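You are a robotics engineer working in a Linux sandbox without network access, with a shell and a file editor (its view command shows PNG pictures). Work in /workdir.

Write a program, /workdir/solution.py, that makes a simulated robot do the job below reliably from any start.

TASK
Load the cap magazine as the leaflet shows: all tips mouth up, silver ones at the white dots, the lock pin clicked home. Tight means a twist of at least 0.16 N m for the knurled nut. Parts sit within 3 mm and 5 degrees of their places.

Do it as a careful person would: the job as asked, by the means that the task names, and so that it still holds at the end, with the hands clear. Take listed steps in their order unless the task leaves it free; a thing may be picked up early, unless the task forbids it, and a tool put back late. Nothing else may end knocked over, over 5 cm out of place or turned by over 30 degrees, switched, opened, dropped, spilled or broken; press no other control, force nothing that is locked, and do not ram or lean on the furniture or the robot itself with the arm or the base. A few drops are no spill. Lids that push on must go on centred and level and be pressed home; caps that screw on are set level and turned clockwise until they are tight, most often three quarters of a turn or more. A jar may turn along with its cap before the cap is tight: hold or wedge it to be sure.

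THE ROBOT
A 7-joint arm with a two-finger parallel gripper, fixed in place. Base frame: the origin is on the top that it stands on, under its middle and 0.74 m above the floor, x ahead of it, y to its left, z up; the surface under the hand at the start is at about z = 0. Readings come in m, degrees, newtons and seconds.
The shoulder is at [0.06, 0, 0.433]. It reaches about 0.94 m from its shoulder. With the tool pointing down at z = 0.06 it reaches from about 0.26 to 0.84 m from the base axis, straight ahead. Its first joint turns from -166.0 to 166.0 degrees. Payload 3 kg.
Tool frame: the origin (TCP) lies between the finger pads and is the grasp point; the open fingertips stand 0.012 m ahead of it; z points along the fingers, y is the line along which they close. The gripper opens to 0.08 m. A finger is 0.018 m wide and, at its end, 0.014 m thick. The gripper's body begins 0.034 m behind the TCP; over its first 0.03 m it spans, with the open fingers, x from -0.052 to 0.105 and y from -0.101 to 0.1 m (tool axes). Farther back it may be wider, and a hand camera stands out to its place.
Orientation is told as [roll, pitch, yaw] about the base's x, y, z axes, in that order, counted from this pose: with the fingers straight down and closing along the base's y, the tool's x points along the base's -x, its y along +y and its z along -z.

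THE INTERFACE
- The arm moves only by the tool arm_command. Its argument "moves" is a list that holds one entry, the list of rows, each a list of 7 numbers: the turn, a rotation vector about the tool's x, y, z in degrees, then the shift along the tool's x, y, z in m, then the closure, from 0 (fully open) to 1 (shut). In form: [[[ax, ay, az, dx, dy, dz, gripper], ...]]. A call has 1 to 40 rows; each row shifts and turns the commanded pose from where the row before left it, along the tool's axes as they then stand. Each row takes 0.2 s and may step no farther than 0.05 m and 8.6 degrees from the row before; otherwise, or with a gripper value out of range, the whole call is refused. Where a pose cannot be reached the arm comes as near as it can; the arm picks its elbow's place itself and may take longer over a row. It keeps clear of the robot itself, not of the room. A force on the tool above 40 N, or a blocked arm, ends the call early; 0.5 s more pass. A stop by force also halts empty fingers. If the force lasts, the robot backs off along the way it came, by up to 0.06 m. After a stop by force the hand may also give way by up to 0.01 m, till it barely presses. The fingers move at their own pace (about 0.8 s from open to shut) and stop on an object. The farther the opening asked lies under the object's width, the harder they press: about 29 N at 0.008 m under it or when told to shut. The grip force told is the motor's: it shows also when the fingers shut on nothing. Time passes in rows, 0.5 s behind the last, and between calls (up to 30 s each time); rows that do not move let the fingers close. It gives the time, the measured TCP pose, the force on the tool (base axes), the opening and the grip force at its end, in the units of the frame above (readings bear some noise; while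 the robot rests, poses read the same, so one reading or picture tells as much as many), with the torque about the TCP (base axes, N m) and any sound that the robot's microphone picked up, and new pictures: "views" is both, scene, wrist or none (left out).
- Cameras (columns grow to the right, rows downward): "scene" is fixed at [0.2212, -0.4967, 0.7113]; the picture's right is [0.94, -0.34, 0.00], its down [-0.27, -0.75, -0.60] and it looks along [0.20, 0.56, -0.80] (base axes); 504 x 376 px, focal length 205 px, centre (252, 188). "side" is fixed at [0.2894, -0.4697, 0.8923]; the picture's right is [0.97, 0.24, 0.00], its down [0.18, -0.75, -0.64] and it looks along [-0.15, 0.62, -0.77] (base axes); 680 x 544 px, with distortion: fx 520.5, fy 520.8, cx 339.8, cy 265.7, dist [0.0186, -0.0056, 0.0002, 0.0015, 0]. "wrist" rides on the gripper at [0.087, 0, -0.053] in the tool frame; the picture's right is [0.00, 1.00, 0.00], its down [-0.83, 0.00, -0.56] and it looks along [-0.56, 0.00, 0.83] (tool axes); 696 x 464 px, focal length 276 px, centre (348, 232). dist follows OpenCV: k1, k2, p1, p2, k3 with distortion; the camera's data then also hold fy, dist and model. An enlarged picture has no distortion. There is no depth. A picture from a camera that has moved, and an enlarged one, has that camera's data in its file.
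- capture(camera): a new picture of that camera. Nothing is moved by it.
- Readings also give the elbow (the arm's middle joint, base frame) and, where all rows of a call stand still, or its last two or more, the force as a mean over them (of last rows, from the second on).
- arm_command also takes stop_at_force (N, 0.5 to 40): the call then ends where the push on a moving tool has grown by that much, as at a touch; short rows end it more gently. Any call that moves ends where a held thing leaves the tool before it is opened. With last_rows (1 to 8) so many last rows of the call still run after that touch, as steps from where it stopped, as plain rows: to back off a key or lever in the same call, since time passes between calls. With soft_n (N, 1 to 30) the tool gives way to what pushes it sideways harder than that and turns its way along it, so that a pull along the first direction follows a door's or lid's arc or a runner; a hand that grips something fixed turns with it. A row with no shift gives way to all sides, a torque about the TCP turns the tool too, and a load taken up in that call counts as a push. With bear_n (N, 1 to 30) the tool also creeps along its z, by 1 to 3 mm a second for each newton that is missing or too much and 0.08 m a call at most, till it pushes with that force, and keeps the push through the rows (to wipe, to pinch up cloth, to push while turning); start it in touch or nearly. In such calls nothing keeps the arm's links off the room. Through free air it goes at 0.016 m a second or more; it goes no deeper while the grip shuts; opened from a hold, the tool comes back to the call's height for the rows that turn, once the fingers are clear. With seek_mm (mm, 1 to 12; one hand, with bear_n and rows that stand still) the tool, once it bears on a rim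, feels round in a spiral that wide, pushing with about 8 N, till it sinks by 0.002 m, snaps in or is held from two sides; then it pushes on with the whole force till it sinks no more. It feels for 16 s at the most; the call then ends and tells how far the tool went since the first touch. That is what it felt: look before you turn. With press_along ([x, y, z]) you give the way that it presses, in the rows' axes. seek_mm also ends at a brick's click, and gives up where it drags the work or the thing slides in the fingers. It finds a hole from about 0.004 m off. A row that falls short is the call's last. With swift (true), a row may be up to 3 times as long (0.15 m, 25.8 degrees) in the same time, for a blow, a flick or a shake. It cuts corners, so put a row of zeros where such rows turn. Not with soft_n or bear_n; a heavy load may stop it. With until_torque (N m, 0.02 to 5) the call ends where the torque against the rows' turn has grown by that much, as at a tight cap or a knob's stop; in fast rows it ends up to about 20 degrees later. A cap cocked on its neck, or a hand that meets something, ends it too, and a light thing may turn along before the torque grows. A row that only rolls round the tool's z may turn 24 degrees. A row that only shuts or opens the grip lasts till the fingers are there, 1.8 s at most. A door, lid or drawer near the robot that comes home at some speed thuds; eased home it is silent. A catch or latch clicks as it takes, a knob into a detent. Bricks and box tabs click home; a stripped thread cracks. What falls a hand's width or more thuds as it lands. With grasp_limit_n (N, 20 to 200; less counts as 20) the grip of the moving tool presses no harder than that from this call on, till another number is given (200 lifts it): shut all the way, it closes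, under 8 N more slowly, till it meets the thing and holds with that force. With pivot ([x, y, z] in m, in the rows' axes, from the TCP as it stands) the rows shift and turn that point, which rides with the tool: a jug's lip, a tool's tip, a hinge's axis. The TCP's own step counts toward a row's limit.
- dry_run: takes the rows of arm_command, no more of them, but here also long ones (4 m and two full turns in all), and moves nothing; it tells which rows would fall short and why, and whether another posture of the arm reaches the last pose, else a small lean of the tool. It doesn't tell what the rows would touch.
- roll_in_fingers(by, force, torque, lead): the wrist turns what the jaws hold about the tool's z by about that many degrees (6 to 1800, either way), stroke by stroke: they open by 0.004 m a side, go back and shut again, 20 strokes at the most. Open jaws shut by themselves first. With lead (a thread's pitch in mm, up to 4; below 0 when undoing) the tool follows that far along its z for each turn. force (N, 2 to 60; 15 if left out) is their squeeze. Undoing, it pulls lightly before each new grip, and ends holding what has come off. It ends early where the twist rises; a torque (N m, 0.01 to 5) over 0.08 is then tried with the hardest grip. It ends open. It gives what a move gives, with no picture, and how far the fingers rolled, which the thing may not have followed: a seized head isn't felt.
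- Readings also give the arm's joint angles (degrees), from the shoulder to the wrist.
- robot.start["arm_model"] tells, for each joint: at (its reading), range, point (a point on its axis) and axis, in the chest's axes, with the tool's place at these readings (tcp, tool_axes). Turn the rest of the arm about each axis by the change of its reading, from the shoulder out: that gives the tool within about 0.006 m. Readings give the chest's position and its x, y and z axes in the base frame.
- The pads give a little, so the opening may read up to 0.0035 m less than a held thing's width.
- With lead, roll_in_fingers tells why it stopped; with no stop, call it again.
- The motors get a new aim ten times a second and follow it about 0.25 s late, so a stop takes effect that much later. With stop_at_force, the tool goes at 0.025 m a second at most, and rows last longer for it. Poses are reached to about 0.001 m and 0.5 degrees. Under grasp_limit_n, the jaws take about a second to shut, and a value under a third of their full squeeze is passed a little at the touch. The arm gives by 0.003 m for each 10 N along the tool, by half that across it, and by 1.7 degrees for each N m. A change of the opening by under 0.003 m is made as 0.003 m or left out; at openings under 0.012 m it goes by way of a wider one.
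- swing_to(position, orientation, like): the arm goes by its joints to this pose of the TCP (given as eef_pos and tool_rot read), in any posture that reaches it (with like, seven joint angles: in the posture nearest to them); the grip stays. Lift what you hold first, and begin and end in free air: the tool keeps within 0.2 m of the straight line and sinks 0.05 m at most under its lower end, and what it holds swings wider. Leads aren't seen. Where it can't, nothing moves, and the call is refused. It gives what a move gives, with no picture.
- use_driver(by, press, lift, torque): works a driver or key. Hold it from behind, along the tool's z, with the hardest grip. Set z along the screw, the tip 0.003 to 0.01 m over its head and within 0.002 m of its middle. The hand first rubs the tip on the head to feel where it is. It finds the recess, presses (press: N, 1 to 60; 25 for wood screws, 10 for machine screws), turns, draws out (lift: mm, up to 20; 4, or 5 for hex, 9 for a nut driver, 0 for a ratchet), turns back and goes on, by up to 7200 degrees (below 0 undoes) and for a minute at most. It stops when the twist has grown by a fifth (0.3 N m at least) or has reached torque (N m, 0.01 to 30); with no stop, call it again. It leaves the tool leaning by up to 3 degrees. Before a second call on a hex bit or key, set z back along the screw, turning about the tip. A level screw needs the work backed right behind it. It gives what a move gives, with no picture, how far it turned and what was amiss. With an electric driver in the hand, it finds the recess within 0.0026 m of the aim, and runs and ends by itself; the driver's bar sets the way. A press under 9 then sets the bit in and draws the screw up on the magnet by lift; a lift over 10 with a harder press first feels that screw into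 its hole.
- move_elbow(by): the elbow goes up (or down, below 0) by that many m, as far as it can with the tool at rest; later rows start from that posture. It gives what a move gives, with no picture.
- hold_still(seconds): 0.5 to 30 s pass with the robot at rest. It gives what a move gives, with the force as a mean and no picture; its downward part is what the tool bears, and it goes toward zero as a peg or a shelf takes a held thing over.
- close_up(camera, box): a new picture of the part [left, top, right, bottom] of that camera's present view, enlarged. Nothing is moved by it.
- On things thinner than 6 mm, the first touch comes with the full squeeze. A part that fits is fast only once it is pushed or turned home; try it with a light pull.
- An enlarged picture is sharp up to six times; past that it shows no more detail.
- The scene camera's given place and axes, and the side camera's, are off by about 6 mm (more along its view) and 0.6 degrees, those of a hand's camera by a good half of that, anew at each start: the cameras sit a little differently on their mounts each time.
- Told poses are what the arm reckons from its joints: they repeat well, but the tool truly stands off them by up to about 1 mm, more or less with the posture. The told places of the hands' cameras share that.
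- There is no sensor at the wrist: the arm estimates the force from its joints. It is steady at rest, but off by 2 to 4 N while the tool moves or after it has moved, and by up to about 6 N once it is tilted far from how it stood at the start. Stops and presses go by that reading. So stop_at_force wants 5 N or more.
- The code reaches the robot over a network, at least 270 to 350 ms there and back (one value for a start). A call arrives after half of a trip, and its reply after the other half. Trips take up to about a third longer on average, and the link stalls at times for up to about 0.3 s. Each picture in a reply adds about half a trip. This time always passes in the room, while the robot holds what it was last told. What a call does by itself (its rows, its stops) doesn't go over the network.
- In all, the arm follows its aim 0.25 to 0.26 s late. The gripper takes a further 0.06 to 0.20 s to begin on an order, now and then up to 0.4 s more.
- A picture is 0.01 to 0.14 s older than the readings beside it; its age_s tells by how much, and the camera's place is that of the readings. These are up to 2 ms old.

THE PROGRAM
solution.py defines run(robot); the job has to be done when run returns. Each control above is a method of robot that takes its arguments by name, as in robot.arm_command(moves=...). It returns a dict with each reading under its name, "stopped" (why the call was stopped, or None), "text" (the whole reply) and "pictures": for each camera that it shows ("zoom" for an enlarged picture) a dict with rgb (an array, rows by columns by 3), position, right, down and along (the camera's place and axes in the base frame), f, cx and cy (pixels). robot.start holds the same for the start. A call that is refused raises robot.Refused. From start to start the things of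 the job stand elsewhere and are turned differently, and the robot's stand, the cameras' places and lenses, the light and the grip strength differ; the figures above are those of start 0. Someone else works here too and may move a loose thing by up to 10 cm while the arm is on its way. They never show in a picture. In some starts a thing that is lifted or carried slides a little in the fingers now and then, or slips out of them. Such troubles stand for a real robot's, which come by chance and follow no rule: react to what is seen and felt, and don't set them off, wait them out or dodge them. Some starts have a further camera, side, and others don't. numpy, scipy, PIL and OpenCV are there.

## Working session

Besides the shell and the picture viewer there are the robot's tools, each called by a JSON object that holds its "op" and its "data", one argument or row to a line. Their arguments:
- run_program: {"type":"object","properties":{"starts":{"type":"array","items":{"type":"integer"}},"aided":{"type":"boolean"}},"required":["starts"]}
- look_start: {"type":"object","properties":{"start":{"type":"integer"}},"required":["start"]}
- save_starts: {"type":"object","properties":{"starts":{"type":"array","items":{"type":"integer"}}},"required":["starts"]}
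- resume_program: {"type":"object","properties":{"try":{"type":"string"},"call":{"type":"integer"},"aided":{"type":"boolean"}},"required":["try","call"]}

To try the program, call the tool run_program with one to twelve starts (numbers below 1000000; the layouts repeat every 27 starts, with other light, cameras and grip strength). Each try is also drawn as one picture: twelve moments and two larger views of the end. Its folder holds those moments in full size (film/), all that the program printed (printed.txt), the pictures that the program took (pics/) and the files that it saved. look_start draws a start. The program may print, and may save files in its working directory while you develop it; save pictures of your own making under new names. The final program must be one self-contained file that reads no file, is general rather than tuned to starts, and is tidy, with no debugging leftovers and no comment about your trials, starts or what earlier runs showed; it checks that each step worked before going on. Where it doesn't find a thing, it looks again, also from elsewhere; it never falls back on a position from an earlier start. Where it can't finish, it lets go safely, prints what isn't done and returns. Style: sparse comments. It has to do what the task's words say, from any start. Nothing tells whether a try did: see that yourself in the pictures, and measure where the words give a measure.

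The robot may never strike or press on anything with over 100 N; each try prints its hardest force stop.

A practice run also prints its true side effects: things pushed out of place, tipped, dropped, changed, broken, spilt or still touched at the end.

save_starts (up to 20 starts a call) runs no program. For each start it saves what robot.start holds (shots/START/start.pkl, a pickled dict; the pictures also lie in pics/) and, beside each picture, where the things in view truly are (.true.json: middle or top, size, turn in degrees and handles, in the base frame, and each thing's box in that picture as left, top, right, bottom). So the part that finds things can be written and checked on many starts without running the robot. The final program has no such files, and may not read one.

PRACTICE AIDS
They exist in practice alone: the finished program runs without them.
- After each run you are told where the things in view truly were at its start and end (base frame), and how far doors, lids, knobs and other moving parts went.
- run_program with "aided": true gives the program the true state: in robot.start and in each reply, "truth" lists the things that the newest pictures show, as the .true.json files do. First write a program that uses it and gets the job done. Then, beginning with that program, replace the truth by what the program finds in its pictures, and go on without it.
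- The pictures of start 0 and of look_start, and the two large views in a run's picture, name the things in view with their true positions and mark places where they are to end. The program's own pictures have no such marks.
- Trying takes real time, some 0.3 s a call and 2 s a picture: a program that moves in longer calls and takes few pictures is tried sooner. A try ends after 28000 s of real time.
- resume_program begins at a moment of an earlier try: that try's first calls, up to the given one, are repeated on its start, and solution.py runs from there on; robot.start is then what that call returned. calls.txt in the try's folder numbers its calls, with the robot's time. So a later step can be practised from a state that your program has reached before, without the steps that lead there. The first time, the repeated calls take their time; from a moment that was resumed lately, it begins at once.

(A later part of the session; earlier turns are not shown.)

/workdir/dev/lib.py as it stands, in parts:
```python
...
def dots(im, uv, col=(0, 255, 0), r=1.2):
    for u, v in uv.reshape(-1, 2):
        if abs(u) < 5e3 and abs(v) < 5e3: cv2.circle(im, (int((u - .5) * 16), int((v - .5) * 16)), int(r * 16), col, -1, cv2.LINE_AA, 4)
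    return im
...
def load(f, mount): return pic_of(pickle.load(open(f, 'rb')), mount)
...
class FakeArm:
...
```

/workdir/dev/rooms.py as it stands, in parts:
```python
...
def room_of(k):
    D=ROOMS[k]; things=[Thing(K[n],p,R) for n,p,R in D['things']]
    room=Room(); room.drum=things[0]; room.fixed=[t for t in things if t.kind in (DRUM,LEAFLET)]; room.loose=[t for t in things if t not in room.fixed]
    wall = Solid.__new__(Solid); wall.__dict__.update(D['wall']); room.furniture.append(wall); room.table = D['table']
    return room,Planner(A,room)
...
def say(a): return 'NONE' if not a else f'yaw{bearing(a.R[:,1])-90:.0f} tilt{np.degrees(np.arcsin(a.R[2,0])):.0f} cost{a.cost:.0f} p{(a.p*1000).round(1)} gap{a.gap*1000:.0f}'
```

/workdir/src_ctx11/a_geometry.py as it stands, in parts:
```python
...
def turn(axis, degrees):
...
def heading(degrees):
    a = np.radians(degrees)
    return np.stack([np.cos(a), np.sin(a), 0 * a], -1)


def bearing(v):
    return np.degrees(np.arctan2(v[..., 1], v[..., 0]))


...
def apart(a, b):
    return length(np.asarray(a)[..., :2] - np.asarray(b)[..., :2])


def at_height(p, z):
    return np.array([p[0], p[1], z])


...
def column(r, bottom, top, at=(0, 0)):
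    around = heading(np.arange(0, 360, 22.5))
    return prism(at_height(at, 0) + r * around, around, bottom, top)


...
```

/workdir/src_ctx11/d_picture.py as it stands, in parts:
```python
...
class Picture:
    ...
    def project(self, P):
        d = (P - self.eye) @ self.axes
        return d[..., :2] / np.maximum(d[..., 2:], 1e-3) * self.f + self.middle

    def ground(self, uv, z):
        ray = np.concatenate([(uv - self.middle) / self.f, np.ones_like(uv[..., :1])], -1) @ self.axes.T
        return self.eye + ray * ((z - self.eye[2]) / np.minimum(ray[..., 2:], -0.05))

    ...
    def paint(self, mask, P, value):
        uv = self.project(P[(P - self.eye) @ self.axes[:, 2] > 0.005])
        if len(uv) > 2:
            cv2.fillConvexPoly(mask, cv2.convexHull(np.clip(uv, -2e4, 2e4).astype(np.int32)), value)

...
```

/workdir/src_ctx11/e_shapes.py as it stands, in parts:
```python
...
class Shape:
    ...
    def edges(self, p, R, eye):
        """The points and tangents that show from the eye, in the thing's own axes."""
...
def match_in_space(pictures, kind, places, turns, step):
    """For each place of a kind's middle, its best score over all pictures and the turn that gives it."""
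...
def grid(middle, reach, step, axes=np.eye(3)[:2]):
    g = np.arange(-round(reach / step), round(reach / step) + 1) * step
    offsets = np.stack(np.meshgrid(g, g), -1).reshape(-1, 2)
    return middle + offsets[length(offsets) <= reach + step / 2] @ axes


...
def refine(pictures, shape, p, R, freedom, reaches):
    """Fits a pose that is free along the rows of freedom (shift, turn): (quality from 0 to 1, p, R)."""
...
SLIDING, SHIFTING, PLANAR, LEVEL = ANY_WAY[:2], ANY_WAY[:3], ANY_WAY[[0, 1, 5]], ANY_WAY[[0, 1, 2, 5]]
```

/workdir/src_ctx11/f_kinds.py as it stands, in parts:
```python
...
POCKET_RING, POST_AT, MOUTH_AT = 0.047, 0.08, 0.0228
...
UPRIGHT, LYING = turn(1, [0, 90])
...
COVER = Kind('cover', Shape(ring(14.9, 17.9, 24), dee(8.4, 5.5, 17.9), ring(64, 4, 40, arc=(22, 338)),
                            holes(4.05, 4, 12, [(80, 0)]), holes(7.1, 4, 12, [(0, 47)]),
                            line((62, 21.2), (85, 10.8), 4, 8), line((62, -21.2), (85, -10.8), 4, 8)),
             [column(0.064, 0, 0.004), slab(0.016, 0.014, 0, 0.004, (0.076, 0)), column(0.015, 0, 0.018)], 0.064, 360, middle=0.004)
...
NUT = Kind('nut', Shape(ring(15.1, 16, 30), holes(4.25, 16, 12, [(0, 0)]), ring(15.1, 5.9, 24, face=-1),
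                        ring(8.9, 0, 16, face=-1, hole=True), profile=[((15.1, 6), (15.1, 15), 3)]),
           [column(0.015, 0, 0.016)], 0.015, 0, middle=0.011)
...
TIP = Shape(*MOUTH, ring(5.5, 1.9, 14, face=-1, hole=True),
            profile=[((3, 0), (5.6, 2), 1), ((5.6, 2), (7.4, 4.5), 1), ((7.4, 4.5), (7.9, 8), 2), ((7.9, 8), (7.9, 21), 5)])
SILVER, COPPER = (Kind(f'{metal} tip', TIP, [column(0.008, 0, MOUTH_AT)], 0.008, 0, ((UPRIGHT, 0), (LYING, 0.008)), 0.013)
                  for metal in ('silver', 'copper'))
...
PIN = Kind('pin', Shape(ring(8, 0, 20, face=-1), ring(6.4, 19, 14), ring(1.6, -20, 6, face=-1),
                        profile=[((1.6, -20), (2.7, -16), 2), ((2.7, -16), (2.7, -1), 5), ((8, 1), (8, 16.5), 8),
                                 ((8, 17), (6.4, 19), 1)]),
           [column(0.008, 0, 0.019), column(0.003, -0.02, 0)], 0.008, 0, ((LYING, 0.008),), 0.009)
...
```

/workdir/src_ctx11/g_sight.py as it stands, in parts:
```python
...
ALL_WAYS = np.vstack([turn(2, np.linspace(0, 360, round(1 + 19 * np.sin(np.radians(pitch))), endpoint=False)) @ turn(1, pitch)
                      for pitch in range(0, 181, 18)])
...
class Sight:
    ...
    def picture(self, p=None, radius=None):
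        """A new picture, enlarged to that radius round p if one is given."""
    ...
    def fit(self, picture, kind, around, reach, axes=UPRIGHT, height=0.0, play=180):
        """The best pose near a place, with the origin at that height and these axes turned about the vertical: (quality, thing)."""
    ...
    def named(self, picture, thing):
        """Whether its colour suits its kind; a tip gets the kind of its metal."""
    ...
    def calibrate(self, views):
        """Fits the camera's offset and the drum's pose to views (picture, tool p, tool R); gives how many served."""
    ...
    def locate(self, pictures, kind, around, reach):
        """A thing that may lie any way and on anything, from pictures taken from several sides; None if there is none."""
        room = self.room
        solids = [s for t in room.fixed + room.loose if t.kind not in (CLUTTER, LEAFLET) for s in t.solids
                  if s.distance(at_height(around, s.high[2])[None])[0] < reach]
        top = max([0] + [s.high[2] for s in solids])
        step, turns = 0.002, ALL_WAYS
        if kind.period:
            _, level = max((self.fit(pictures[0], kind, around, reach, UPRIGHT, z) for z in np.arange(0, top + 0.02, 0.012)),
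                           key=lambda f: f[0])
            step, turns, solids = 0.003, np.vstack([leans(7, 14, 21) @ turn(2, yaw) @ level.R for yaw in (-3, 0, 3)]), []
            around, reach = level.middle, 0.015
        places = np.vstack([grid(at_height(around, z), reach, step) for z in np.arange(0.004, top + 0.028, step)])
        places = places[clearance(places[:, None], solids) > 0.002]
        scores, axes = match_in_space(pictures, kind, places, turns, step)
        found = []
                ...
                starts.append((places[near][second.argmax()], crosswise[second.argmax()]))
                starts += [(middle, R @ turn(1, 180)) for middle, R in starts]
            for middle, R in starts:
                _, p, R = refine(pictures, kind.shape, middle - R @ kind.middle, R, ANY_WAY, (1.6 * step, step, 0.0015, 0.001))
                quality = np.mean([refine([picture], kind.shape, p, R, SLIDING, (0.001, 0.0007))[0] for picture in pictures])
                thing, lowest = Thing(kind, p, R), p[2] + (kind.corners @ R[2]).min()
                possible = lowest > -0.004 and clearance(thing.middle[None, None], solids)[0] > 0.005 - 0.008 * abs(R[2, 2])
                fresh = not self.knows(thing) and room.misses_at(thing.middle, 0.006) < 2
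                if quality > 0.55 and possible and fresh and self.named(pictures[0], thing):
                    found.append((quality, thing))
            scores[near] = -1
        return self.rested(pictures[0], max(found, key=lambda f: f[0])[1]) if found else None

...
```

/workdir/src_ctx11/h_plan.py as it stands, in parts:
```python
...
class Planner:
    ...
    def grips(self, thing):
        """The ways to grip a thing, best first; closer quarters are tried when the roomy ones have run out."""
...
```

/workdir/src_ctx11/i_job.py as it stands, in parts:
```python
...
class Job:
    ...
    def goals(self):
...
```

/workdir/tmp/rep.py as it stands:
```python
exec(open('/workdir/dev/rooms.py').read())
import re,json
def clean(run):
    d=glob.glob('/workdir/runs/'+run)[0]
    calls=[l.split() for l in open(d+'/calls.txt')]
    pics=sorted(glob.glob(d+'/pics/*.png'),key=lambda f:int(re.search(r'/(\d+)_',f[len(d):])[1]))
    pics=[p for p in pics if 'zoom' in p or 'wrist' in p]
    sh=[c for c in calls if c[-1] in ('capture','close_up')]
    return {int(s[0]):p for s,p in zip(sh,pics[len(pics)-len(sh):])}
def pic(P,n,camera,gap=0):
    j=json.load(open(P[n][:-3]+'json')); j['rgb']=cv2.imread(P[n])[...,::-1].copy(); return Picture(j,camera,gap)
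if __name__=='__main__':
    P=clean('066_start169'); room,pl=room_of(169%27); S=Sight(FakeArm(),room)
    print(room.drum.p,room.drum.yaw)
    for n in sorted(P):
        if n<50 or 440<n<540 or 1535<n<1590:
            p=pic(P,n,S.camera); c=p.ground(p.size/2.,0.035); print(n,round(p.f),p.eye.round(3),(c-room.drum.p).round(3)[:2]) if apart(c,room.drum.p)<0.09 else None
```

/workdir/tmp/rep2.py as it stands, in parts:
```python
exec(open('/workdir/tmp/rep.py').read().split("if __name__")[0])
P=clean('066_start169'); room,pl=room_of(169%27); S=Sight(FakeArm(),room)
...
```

View /workdir/tmp/o.png

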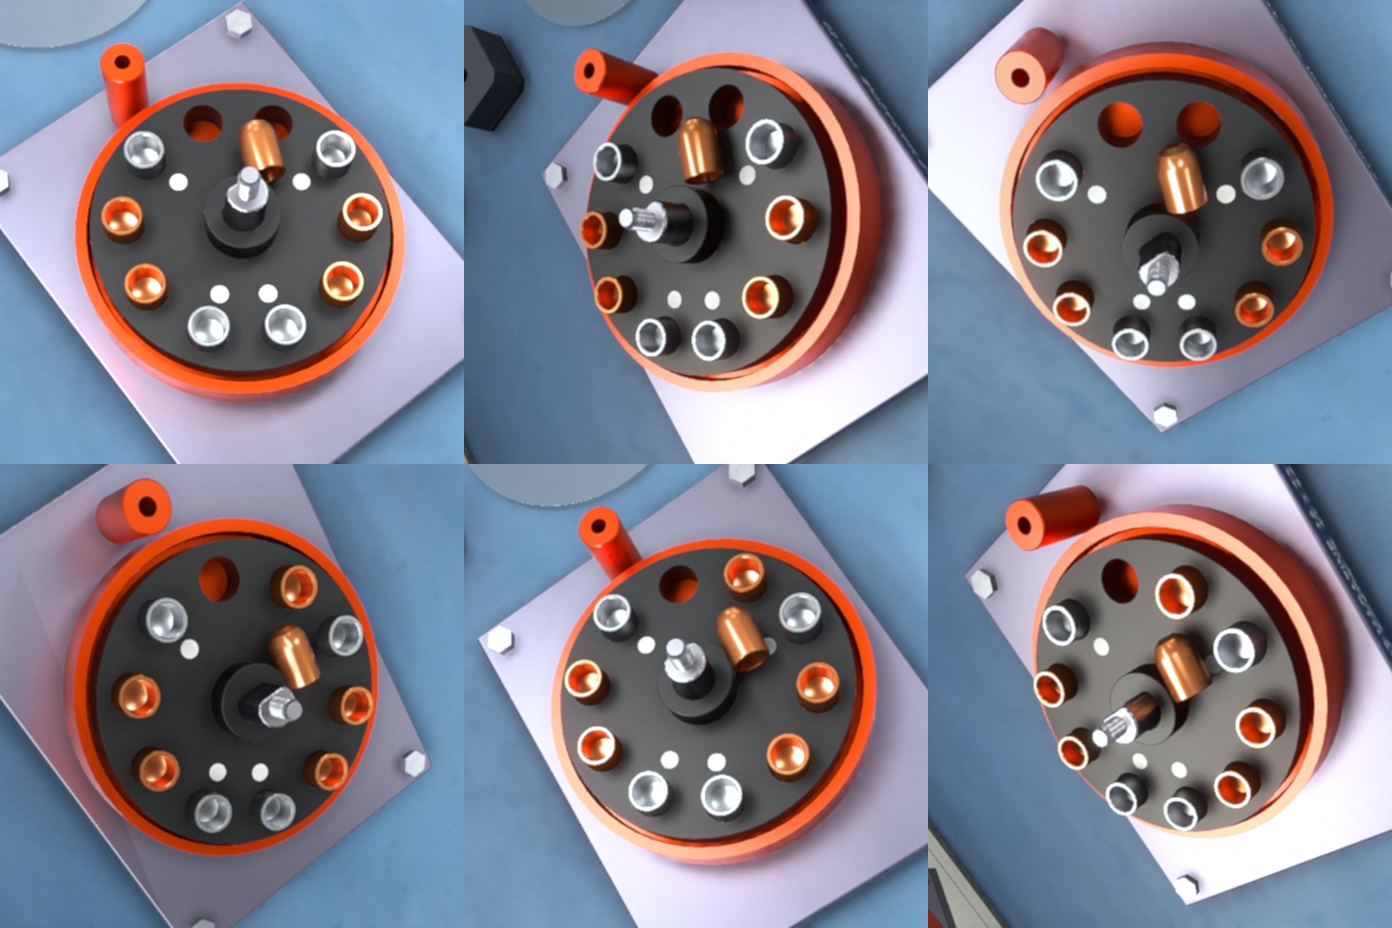

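```bash
cd /workdir && cat > tmp/rep3.py <<'E'
import inspect
exec(open('/workdir/tmp/rep.py').read().split("if __name__")[0])
src=open('/workdir/src/g_sight.py').read()
src=src.replace("                if quality > 0.55 and possible and fresh","                print('   ',round(float(scores[k]),2),((places[k]-room.drum.p)*1000).round(),'->',((thing.middle-room.drum.p)*1000).round(),R[:,2].round(2),round(quality,2),possible,fresh,self.named(pictures[0],thing),thing.kind.name)\n                if quality > 0.55 and possible and fresh")
exec(src)
P=clean('066_start169'); room,pl=room_of(169%27); S=Sight(FakeArm(),room)
V=[pic(P,n,S.camera) for n in (9,12,15,18,22,28,31)]
S.calibrate([(p,p.tool_p,p.tool_R) for p in V])
j=Job.__new__(Job); j.room=room; base=list(room.fixed); room.loose=[t for t in room.loose if t.kind in (COVER,NUT,PIN)]
ims=[]
for n,ns in ((8,(506,509,512)),(9,(1573,1576,1579))):
    room.fixed=list(base); room.fixed=base+j.goals()[:1+n]
    pics=[pic(P,k,S.camera) for k in ns]; t0=time.time()
    t=S.locate(pics,COPPER,room.drum.middle,0.07)
    print(ns,t and (t.middle,t.R[:,2]),time.time()-t0)
E
python3 tmp/rep3.py; sed -n '/^def edge_scores/,/^def match_in/p' src/e_shapes.py
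```

```text
    0.53 [44. -8. 52.] -> [43. -6. 52.] [ 0.48  0.05 -0.88] 0.41 True False True silver tip
    0.53 [44. -8. 52.] -> [42. -7. 50.] [0.71 0.12 0.69] 0.34 True False True silver tip
    0.53 [44. -8. 52.] -> [44. -7. 51.] [-0.54 -0.11  0.83] 0.41 True True True silver tip
    0.53 [44. -8. 52.] -> [43. -8. 50.] [-0.81 -0.05 -0.59] 0.27 True False True silver tip
    0.52 [34. 38. 64.] -> [34. 38. 65.] [-0.1   0.06  0.99] 0.35 True True True copper tip
    0.52 [34. 38. 64.] -> [34. 42. 66.] [-0.5   0.74 -0.46] 0.35 True True True copper tip
    0.52 [34. 38. 64.] -> [33. 38. 66.] [-0.09 -0.01 -1.  ] 0.32 True True True copper tip
    0.52 [34. 38. 64.] -> [34. 41. 68.] [ 0.49 -0.71  0.5 ] 0.29 True True True copper tip
    0.51 [-6. 46. 52.] -> [-4. 46. 54.] [-0.45  0.05 -0.89] 0.42 True False True copper tip
    0.51 [-6. 46. 52.] -> [-7. 51. 50.] [-0.1   0.84  0.53] 0.45 True False True copper tip
    0.51 [-6. 46. 52.] -> [-4. 46. 52.] [ 0.43 -0.04  0.9 ] 0.43 True True True copper tip
    0.51 [-6. 46. 52.] -> [-8. 50. 53.] [ 0.04 -0.95 -0.32] 0.31 True False True copper tip
    0.51 [-42. -18.  42.] -> [-43. -17.  45.] [ 0.02 -0.72 -0.7 ] 0.37 True True True copper tip
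    0.51 [-42. -18.  42.] -> [-40. -19.  46.] [-0.71 -0.24  0.67] 0.38 True True True copper tip
    0.51 [-42. -18.  42.] -> [-41. -16.  45.] [0.02 0.66 0.75] 0.28 True True True copper tip
    0.51 [-42. -18.  42.] -> [-41. -20.  46.] [ 0.79  0.23 -0.57] 0.23 True True True copper tip
(506, 509, 512) None 13.43345332145691
    0.55 [-18.  14.  46.] -> [-19.  15.  48.] [ 0.79  0.61 -0.01] 0.52 True True True copper tip
    0.55 [-18.  14.  46.] -> [-21.  13.  46.] [-0.62 -0.45 -0.64] 0.4 True True True copper tip
    0.55 [-18.  14.  46.] -> [-19.  14.  47.] [-0.75 -0.64 -0.15] 0.53 True True True copper tip
    0.55 [-18.  14.  46.] -> [-21.  13.  48.] [0.57 0.63 0.52] 0.18 True True True copper tip
    0.55 [ 0. 52. 68.] -> [ 2. 52. 66.] [0.21 0.02 0.98] 0.47 True True True silver tip
    0.55 [ 0. 52. 68.] -> [ 5. 55. 67.] [-0.4  -0.3   0.87] 0.36 True True True silver tip
    0.55 [ 0. 52. 68.] -> [ 0. 52. 67.] [-0.33 -0.03 -0.94] 0.33 True False True silver tip
    0.55 [ 0. 52. 68.] -> [ 5. 54. 68.] [ 0.39  0.36 -0.85] 0.34 True True True silver tip
    0.51 [-18. -38.  52.] -> [-18. -37.  52.] [-0.37 -0.76  0.54] 0.41 True False True silver tip
    0.51 [-18. -38.  52.] -> [-18. -38.  55.] [-0.33 -0.4  -0.85] 0.38 True False True silver tip
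    0.51 [-18. -38.  52.] -> [-19. -38.  50.] [ 0.33  0.79 -0.51] 0.26 True True True silver tip
    0.51 [-18. -38.  52.] -> [-19. -39.  54.] [0.29 0.51 0.81] 0.36 True True True silver tip
    0.5 [-44.   8.  52.] -> [-43.   7.  54.] [-0.27  0.45 -0.85] 0.39 True False True copper tip
    0.5 [-44.   8.  52.] -> [-44.  12.  53.] [-0.74  0.26  0.63] 0.44 True True True copper tip
    0.5 [-44.   8.  52.] -> [-44.   7.  53.] [ 0.21 -0.55  0.81] 0.34 True True True copper tip
    0.5 [-44.   8.  52.] -> [-44.  10.  52.] [ 0.66 -0.36 -0.66] 0.29 True False True copper tip
(1573, 1576, 1579) None 13.034266710281372
def edge_scores(picture, shape, centres, turns, step, pivot):
    """For each turn, how well the edges fit (0 to 1) with the shape's pivot at each of the centres."""
    middle = centres.mean(0)
    field = picture.directions(min(0.7 * step * picture.scale(middle), 9))
    for R in turns:
        P, T = shape.edges(middle - R @ pivot, R, picture.eye)
        P, T = (P - pivot) @ R.T, T @ R.T
        uv, n = edge_normals(picture, middle + P, T)
        doubled = np.stack([n[:, 0] ** 2 - n[:, 1] ** 2, 2 * n[:, 0] * n[:, 1]], 1).astype(np.float32)
        found = picture.sample(field, picture.project(centres[:, None] + P)).reshape(len(centres), -1)
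        yield found @ doubled.ravel() / max(picture.sample(picture.clear, uv[None]).sum(), 0.6 * len(P))


def match(picture, shape, centres, turns, step, pivot=np.zeros(3)):
    """The best of these turns and places for the shape's pivot: (score, p, R)."""
    scores = np.array(list(edge_scores(picture, shape, centres, turns, step, pivot)))
    i, k = np.unravel_index(scores.argmax(), scores.shape)
    return scores[i, k], centres[k] - turns[i] @ pivot, turns[i]


def match_in_space(pictures, kind, places, turns, step):
```

```bash
cd /workdir && sed -n '/^def refine/,$p' src/e_shapes.py && python3 - <<'E'
import re
s=open('src/g_sight.py').read()
s=s.replace("""        step, turns = 0.002, ALL_WAYS
""","""        for picture, tip in itertools.product(pictures, [t for t in room.fixed if t.kind.shape is TIP]):
            picture.paint(picture.clear, column(0.0095, 0.013, MOUTH_AT + 0.001).corners + tip.p, 0)
        step, turns = 0.002, ALL_WAYS
""")
open('src/g_sight.py','w').write(s)
E
cat > tmp/rep3.py <<'E'
exec(open('/workdir/tmp/rep.py').read().split("if __name__")[0])
src=open('/workdir/src/g_sight.py').read()
src=re.sub(r"\n( +)(if quality > .* and possible and fresh)",r"\n\1if quality>0.4: print('   ',round(float(scores[k]),2),((places[k]-room.drum.p)*1000).round(),'->',((thing.middle-room.drum.p)*1000).round(),R[:,2].round(2),round(quality,2),possible,fresh,self.named(pictures[0],thing),thing.kind.name)\n\1\2",src)
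exec(src)
P=clean('066_start169'); room,pl=room_of(169%27); S=Sight(FakeArm(),room)
V=[pic(P,n,S.camera) for n in (9,12,15,18,22,28,31)]
S.calibrate([(p,p.tool_p,p.tool_R) for p in V])
j=Job.__new__(Job); j.room=room; base=list(room.fixed); room.loose=[t for t in room.loose if t.kind in (COVER,NUT,PIN)]
N=[]
for n in sorted(P):
    J=json.load(open(P[n][:-3]+'json'))
    if n>440 and 740<J['f']<770:
        p=pic(P,n,S.camera)
        if apart(p.ground(p.size/2.,0.035),room.drum.p)<0.012: N.append(n)
print(N)
for k in range(0,len(N),3):
    ns=N[k:k+3]; n=8 if ns[0]<700 else 9
    room.fixed=list(base); room.fixed=base+j.goals()[:1+n]
    pics=[pic(P,k,S.camera) for k in ns]; t0=time.time()
    t=S.locate(pics,COPPER,room.drum.middle,0.07)
    print(ns,t and (((t.middle-room.drum.p)*1000).round(1),t.R[:,2].round(2)),round(time.time()-t0))
    if t: room.loose.append(t); print('        GRIP',say(next(pl.grips(t),None))); room.loose.remove(t)
E
python3 tmp/rep3.py
```

```text
def refine(pictures, shape, p, R, freedom, reaches):
    """Fits a pose that is free along the rows of freedom (shift, turn): (quality from 0 to 1, p, R)."""
    def pose(x):
        twist = x @ freedom
        return p + twist[:3], spin(twist[3:]) @ R

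    def misses(x):
        return np.concatenate([e.misses(*pose(x)) for e in edges])

    x = np.zeros(len(freedom))
    for reach in reaches:
        edges = [EdgePoints(picture, shape, *pose(x), reach) for picture in pictures]
        slopes = np.stack([misses(x + d) - misses(x - d) for d in 0.05 * np.eye(len(x))], 1) / 0.1
        for _ in range(8):
            off = misses(x)
            weighted = slopes.T / (1 + (off / max(250 * reach, 0.15)) ** 2)
            x = x - np.linalg.solve(weighted @ slopes + 0.03 * np.eye(len(x)), weighted @ off + 0.03 * x)
    p, R = pose(x)
    return np.mean([e.quality(p, R) for e in edges]), p, R


ANY_WAY = np.diag([0.002] * 3 + [0.03] * 3)
SLIDING, SHIFTING, PLANAR, LEVEL = ANY_WAY[:2], ANY_WAY[:3], ANY_WAY[[0, 1, 5]], ANY_WAY[[0, 1, 2, 5]]


[506, 509, 512, 812, 815, 818, 1067, 1070, 1073, 1318, 1321, 1324, 1573, 1576, 1579, 1838, 1841, 1844, 2092, 2095, 2098]
[506, 509, 512] None 13
    0.6 [-18.  14.  46.] -> [-19.  15.  48.] [ 0.8   0.6  -0.01] 0.51 True True True copper tip
    0.6 [-18.  14.  46.] -> [-20.  15.  47.] [-0.8  -0.58 -0.14] 0.44 True True True copper tip
[812, 815, 818] None 13
    0.61 [-18.  14.  46.] -> [-19.  15.  48.] [ 0.78  0.62 -0.01] 0.48 True True True copper tip
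    0.61 [-18.  14.  46.] -> [-19.  14.  46.] [-0.77 -0.62 -0.15] 0.5 True True True copper tip
[1067, 1070, 1073] None 13
    0.62 [-18.  14.  46.] -> [-19.  15.  48.] [ 0.79  0.62 -0.01] 0.5 True True True copper tip
    0.62 [-18.  14.  46.] -> [-20.  15.  46.] [-0.82 -0.57 -0.11] 0.41 True True True copper tip
    0.58 [-44. -18.  42.] -> [-44. -16.  45.] [ 0.25 -0.51 -0.83] 0.4 True True True copper tip
[1318, 1321, 1324] None 13
    0.62 [-18.  14.  46.] -> [-19.  15.  48.] [ 0.8   0.6  -0.01] 0.52 True True True copper tip
    0.62 [-18.  14.  46.] -> [-19.  14.  47.] [-0.76 -0.63 -0.15] 0.53 True True True copper tip
[1573, 1576, 1579] None 13
    0.6 [-26.   4.  48.] -> [-26.   4.  48.] [ 0.93  0.31 -0.21] 0.56 True True True copper tip
    0.6 [-26.   4.  48.] -> [-27.   3.  50.] [-0.81 -0.04 -0.58] 0.43 True True True copper tip
[1838, 1841, 1844] (array([-26.3,   4.1,  48. ]), array([ 0.93,  0.31, -0.21])) 12
        GRIP yaw-185 tilt55 cost328 p[453.9  93.8  59.3] gap24
    0.65 [-26.   4.  48.] -> [-27.   4.  48.] [ 0.93  0.32 -0.2 ] 0.59 True True True copper tip
    0.65 [-26.   4.  48.] -> [-27.   3.  50.] [-0.82  0.01 -0.57] 0.45 True True True copper tip
[2092, 2095, 2098] (array([-26.6,   4.3,  47.9]), array([ 0.93,  0.32, -0.2 ])) 13
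        GRIP yaw-185 tilt55 cost329 p[453.7  94.   59.3] gap24
```

```bash
cd /workdir && sed -n '1,/^def edge_scores/p' src/e_shapes.py | sed -n '/^class Shape/,$p'; sed -n '/^class EdgePoints/,/^def refine/p' src/e_shapes.py; cat > tmp/rep4.py <<'E'
exec(open('/workdir/tmp/rep3.py').read().split("N=[]")[0])
ims=[]
for ns in ((506,509,512),(1573,1576,1579),(2092,2095,2098)):
    n=8 if ns[0]<700 else 9
    room.fixed=list(base); room.fixed=base+j.goals()[:1+n]
    pics=[pic(P,k,S.camera) for k in ns]
    for picture, tip in itertools.product(pics, [t for t in room.fixed if t.kind.shape is TIP]):
        picture.paint(picture.clear, column(0.0095, 0.013, MOUTH_AT + 0.001).corners + tip.p, 0)
    places=grid(at_height(room.drum.p,0.0472),0.045,0.001); turns=turn(2,np.arange(0,360,6))@LYING
    sc,ax=match_in_space(pics,COPPER,places,turns,0.001); k=sc.argmax()
    q,p,R=refine(pics,TIP,places[k]-ax[k]@COPPER.middle,ax[k],PLANAR,(0.002,0.0015,0.001,0.0007))
    print(ns,sc[k],((p+R@COPPER.middle-room.drum.p)*1000).round(1),R[:,2].round(2),q,[round(refine([c],TIP,p,R,SLIDING,(0.001,0.0007))[0],2) for c in pics])
    for c in pics:
        u,v=c.project(p+R@COPPER.middle).astype(int); im=cv2.resize(bgr(c),None,fx=3,fy=3,interpolation=cv2.INTER_CUBIC)
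        E_,_=TIP.edges(p,R,c.eye); dots(im,3*c.project(p+E_@R.T)); ims.append(im[3*v-150:3*v+150,3*u-150:3*u+150])
cv2.imwrite('tmp/o.png',np.vstack([np.hstack(ims[k:k+3]) for k in (0,3,6)]))
E
python3 tmp/rep4.py
```

```text
class Shape:
    """The edges of a thing; profile lists (r, z) up its round side, which gives its silhouette."""

    def __init__(self, *outlines, profile=()):
        self.points, self.tangents, self.faces, self.walls = np.moveaxis(np.vstack(outlines), 1, 0)
        self.points = self.points / 1000
        stations = [(np.add(a, np.subtract(b, a) * (i + 0.5) / n), unit(np.array([b[1] - a[1], a[0] - b[0]], float)))
                    for a, b, n in profile for i in range(n)]
        self.sides, self.normals = np.moveaxis(np.reshape(stations, (-1, 2, 2)), 1, 0)
        self.sides = self.sides / 1000

    def edges(self, p, R, eye):
        """The points and tangents that show from the eye, in the thing's own axes."""
        e = (eye - p) @ R
        view = e - self.points
        shown = ((view * self.faces).sum(1) > 0.1 * length(view)) | ((view * self.walls).sum(1) > 0.1 * length(view))
        P, T = [self.points[shown]], [self.tangents[shown]]
        (r, z), (nr, nz) = self.sides.T, self.normals.T
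        cosine = (nr * r - nz * (e[2] - z)) / (nr * max(length(e[:2]), 1e-6))
        ok = abs(cosine) < 0.95
        for side in (1, -1):
            out = heading(bearing(e) + side * np.degrees(np.arccos(cosine[ok])))
            P.append(out * r[ok, None] + UP * z[ok, None])
            T.append(np.cross(out * nr[ok, None] + UP * nz[ok, None], unit(e - P[-1])))
        return np.vstack(P), np.vstack(T)


def edge_normals(picture, P, T):
    uv = picture.project(P)
    t = unit(picture.project(P + 1e-4 * T) - uv)
    return uv, np.stack([t[:, 1], -t[:, 0]], 1)


def edge_scores(picture, shape, centres, turns, step, pivot):
class EdgePoints:
    """Where a picture shows the edges of a shape that stands about at (p, R)."""

    def __init__(self, picture, shape, p, R, reach):
        P, T = shape.edges(p, R, picture.eye)
        uv, n = edge_normals(picture, p + P @ R.T, T @ R.T)
        self.picture, self.shape, self.scale = picture, shape, picture.scale(p)
        span = max(reach * self.scale, 2.0)
        s = np.linspace(-1, 1, 2 * int(min(2 * span, 25)) + 1)
        probes = uv[:, None] + n[:, None] * (s * span)[:, None]
        shown = picture.sample(picture.clear, probes).min(1) > 0.99
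        trace, difference, cross = np.moveaxis(picture.sample(picture.slopes, probes), 2, 0)
        along = difference * (n[:, :1] ** 2 - n[:, 1:] ** 2) + cross * 2 * n[:, :1] * n[:, 1:]
        normal = [picture.sample(picture.soft, probes + k * n[:, None]) for k in (0.75, -0.75)]
        strength = length(normal[0] - normal[1])
        k, i = (strength * (1 - 0.3 * s * s)).argmax(1), np.arange(len(P))
        found = shown & (k > 0) & (k < len(s) - 1) & (along[i, k] > 0.5 * (trace[i, k] + 1))
        k, i = k[found], i[found]
        a, b, c = strength[i, k - 1], strength[i, k], strength[i, k + 1]
        offset = s[k] + np.clip(0.5 * (a - c) / np.minimum(a - 2 * b + c, -1e-9), -1, 1) * (s[1] - s[0])
        self.points, self.normals, self.uv = P[i], n[i], uv[i] + n[i] * offset[:, None] * span
        self.expected = max(shown.sum(), 0.5 * len(P), 1)

    def misses(self, p, R):
        """In mm."""
        return ((self.picture.project(p + self.points @ R.T) - self.uv) * self.normals).sum(1) / self.scale * 1000

    def quality(self, p, R):
        share = (abs(self.misses(p, R)) < 0.25 + 600 / self.scale).sum() / self.expected
        return np.sqrt(share * max(match(self.picture, self.shape, p[None], [R], 0.0007)[0], 0))


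def refine(pictures, shape, p, R, freedom, reaches):
(506, 509, 512) 0.4713224172592163 [-27.6   3.7  47.2] [0.98 0.18 0.  ] 0.37820620170044955 [np.float64(0.38), np.float64(0.34), np.float64(0.46)]
(1573, 1576, 1579) 0.5918925404548645 [-18.6  15.   47.2] [0.76 0.65 0.  ] 0.5379262697213655 [np.float64(0.47), np.float64(0.7), np.float64(0.46)]
(2092, 2095, 2098) 0.5301156640052795 [-25.9   4.5  47.2] [0.95 0.32 0.  ] 0.41805588320084053 [np.float64(0.37), np.float64(0.48), np.float64(0.61)]
```

View /workdir/tmp/o.png

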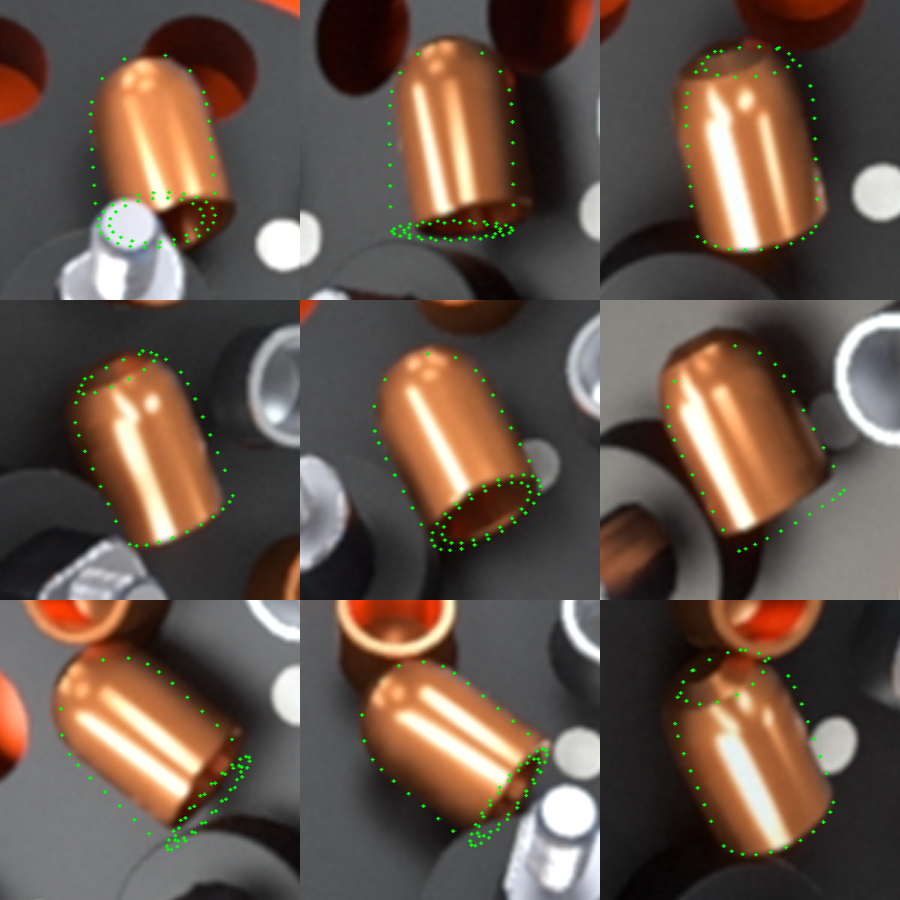

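```bash
cd /workdir && cat > tmp/rep5.py <<'E'
exec(open('/workdir/tmp/rep3.py').read().split("N=[]")[0].replace("if quality>0.4:","if 1:").replace("exec(src)","exec(src.replace('for _ in range(4):\\n            k = scores','for _ in range(9):\\n            k = scores'))"))
ns=(506,509,512); room.fixed=base+j.goals()[:9]
S.locate([pic(P,k,S.camera) for k in ns],COPPER,room.drum.middle,0.07)
E
python3 tmp/rep5.py
```

```text
    0.56 [-42. -18.  42.] -> [-43. -17.  45.] [ 0.02 -0.72 -0.7 ] 0.37 True True True copper tip
    0.56 [-42. -18.  42.] -> [-40. -19.  46.] [-0.71 -0.24  0.67] 0.38 True True True copper tip
    0.56 [-42. -18.  42.] -> [-41. -16.  45.] [0.02 0.66 0.75] 0.28 True True True copper tip
    0.56 [-42. -18.  42.] -> [-41. -20.  46.] [ 0.79  0.23 -0.57] 0.23 True True True copper tip
    0.56 [-48. -12.  84.] -> [-47. -10.  85.] [-0.06 -0.04  1.  ] 0.34 True True True silver tip
    0.56 [-48. -12.  84.] -> [-51. -16.  88.] [0.3  0.75 0.59] 0.23 True True True silver tip
    0.56 [-48. -12.  84.] -> [-47. -10.  85.] [ 0.02 -0.01 -1.  ] 0.29 True True True silver tip
    0.56 [-48. -12.  84.] -> [-52. -16.  88.] [-0.34 -0.64 -0.68] 0.22 True True True silver tip
    0.54 [-46.   2.  98.] -> [-46.   3.  97.] [ 0.02 -0.09  1.  ] 0.31 True True True silver tip
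    0.54 [-46.   2.  98.] -> [-44.  -1.  95.] [-0.09 -0.72  0.69] 0.26 True True True silver tip
    0.54 [-46.   2.  98.] -> [-45.   3.  97.] [ 0.06 -0.1  -0.99] 0.29 True True True silver tip
    0.54 [-46.   2.  98.] -> [-45.  -1.  96.] [-0.03  0.79 -0.61] 0.19 True True True silver tip
    0.52 [-28.   4.  44.] -> [-28.   6.  44.] [ 0.91  0.3  -0.28] 0.38 True True True copper tip
    0.52 [-28.   4.  44.] -> [-29.   4.  49.] [-0.73 -0.16 -0.66] 0.4 True True True copper tip
    0.52 [-28.   4.  44.] -> [-28.   5.  47.] [-0.92 -0.32  0.21] 0.35 True True True copper tip
    0.52 [-28.   4.  44.] -> [-29.   3.  52.] [0.75 0.22 0.62] 0.28 True True True copper tip
    0.49 [ 46. -18.  42.] -> [ 46. -21.  39.] [ 0.71 -0.45  0.54] 0.46 False True True silver tip
    0.49 [ 46. -18.  42.] -> [ 50. -19.  37.] [-0.58 -0.75  0.33] 0.35 False False True silver tip
    0.49 [ 46. -18.  42.] -> [ 47. -20.  41.] [-0.75  0.31 -0.59] 0.03 True True True silver tip
    0.49 [ 46. -18.  42.] -> [ 47. -25.  37.] [ 0.6   0.73 -0.34] 0.28 False True True silver tip
    0.48 [-50. -20.  74.] -> [-50. -20.  76.] [-0.01  0.07 -1.  ] 0.32 True True True silver tip
    0.48 [-50. -20.  74.] -> [-51. -24.  70.] [-0.3  -0.67  0.68] 0.24 True True True silver tip
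    0.48 [-50. -20.  74.] -> [-50. -20.  75.] [ 0.01 -0.02  1.  ] 0.25 True True True silver tip
    0.48 [-50. -20.  74.] -> [-51. -25.  67.] [ 0.23  0.67 -0.7 ] 0.32 True True True silver tip
    0.47 [-28.   4.  52.] -> [-29.   4.  49.] [-0.74 -0.16 -0.65] 0.39 True True True copper tip
    0.47 [-28.   4.  52.] -> [-30.   3.  51.] [ 0.91  0.28 -0.32] 0.38 True True True copper tip
    0.47 [-28.   4.  52.] -> [-29.   3.  52.] [0.73 0.22 0.64] 0.3 True True True copper tip
    0.47 [-28.   4.  52.] -> [-26.   4.  49.] [-0.92 -0.37  0.16] 0.37 True True True copper tip
    0.47 [-48.  -6.  88.] -> [-47.  -5.  90.] [-0.08 -0.3   0.95] 0.2 True True True silver tip
    0.47 [-48.  -6.  88.] -> [-41.  -3.  86.] [-0.6   0.62  0.5 ] 0.31 True True True silver tip
    0.47 [-48.  -6.  88.] -> [-47.  -5.  89.] [-0.05  0.29 -0.95] 0.26 True True True silver tip
    0.47 [-48.  -6.  88.] -> [-41.  -2.  86.] [ 0.62 -0.55 -0.56] 0.1 True True True silver tip
    0.47 [-44. -14.  48.] -> [-43. -12.  51.] [0.29 0.72 0.63] 0.2 True True True copper tip
    0.47 [-44. -14.  48.] -> [-41. -18.  48.] [-0.76 -0.34  0.55] 0.33 True True True copper tip
    0.47 [-44. -14.  48.] -> [-43. -16.  50.] [-0.18 -0.8  -0.57] 0.29 True True True copper tip
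    0.47 [-44. -14.  48.] -> [-42. -18.  49.] [ 0.69  0.46 -0.55] 0.14 True True True copper tip
```

```bash
cd /workdir && cat > tmp/rep6.py <<'E'
exec(open('/workdir/tmp/rep3.py').read().split("N=[]")[0])
room.fixed=base+j.goals()[:9]
ims=[]
for n in (430,488,491,494,506,509,512,737,812,815,818,1603):
    c=pic(P,n,S.camera)
    for tip in [t for t in room.fixed if t.kind.shape is TIP]:
        c.paint(c.clear, column(0.0095, 0.013, MOUTH_AT + 0.001).corners + tip.p, 0)
    q,t=S.fit(c,COPPER,room.drum.p,0.012*3.5,LYING,0.0472) if 0 else max((S.fit(c,COPPER,room.drum.p+0.028*heading(a),0.012,LYING,0.0472) for a in range(0,360,30)),key=lambda f:f[0])
    print(n,round(q,2),((t.middle-room.drum.p)*1000).round(1),round(bearing(t.R[:,2])))
    u,v=c.project(t.middle).astype(int); im=cv2.resize(cv2.copyMakeBorder(bgr(c),60,60,60,60,0),None,fx=3,fy=3,interpolation=cv2.INTER_CUBIC)
    E_,_=TIP.edges(t.p,t.R,c.eye); dots(im,3*(60+c.project(t.p+E_@t.R.T))); u+=60; v+=60; ims.append(im[3*v-150:3*v+150,3*u-150:3*u+150])
cv2.imwrite('tmp/o.png',np.vstack([np.hstack(ims[k:k+4]) for k in (0,4,8)]))
E
python3 tmp/rep6.py
```

```text
430 0.73 [-27.    3.7  47.2] 21
488 0.75 [-26.8   3.3  47.2] 23
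491 0.65 [-26.7   2.1  47.2] 22
494 0.74 [-29.    3.6  47.2] 22
506 0.49 [-34.1   6.3  47.2] 166
509 0.7 [-28.8   5.6  47.2] 23
512 0.8 [-27.6   3.2  47.2] 23
737 0.73 [-18.7  14.1  47.2] 38
812 0.65 [-18.   13.6  47.2] 38
815 0.66 [-19.1  15.1  47.2] 37
818 0.83 [-20.2  13.6  47.2] 39
1603 0.76 [-16.7  17.5  47.2] 51
```

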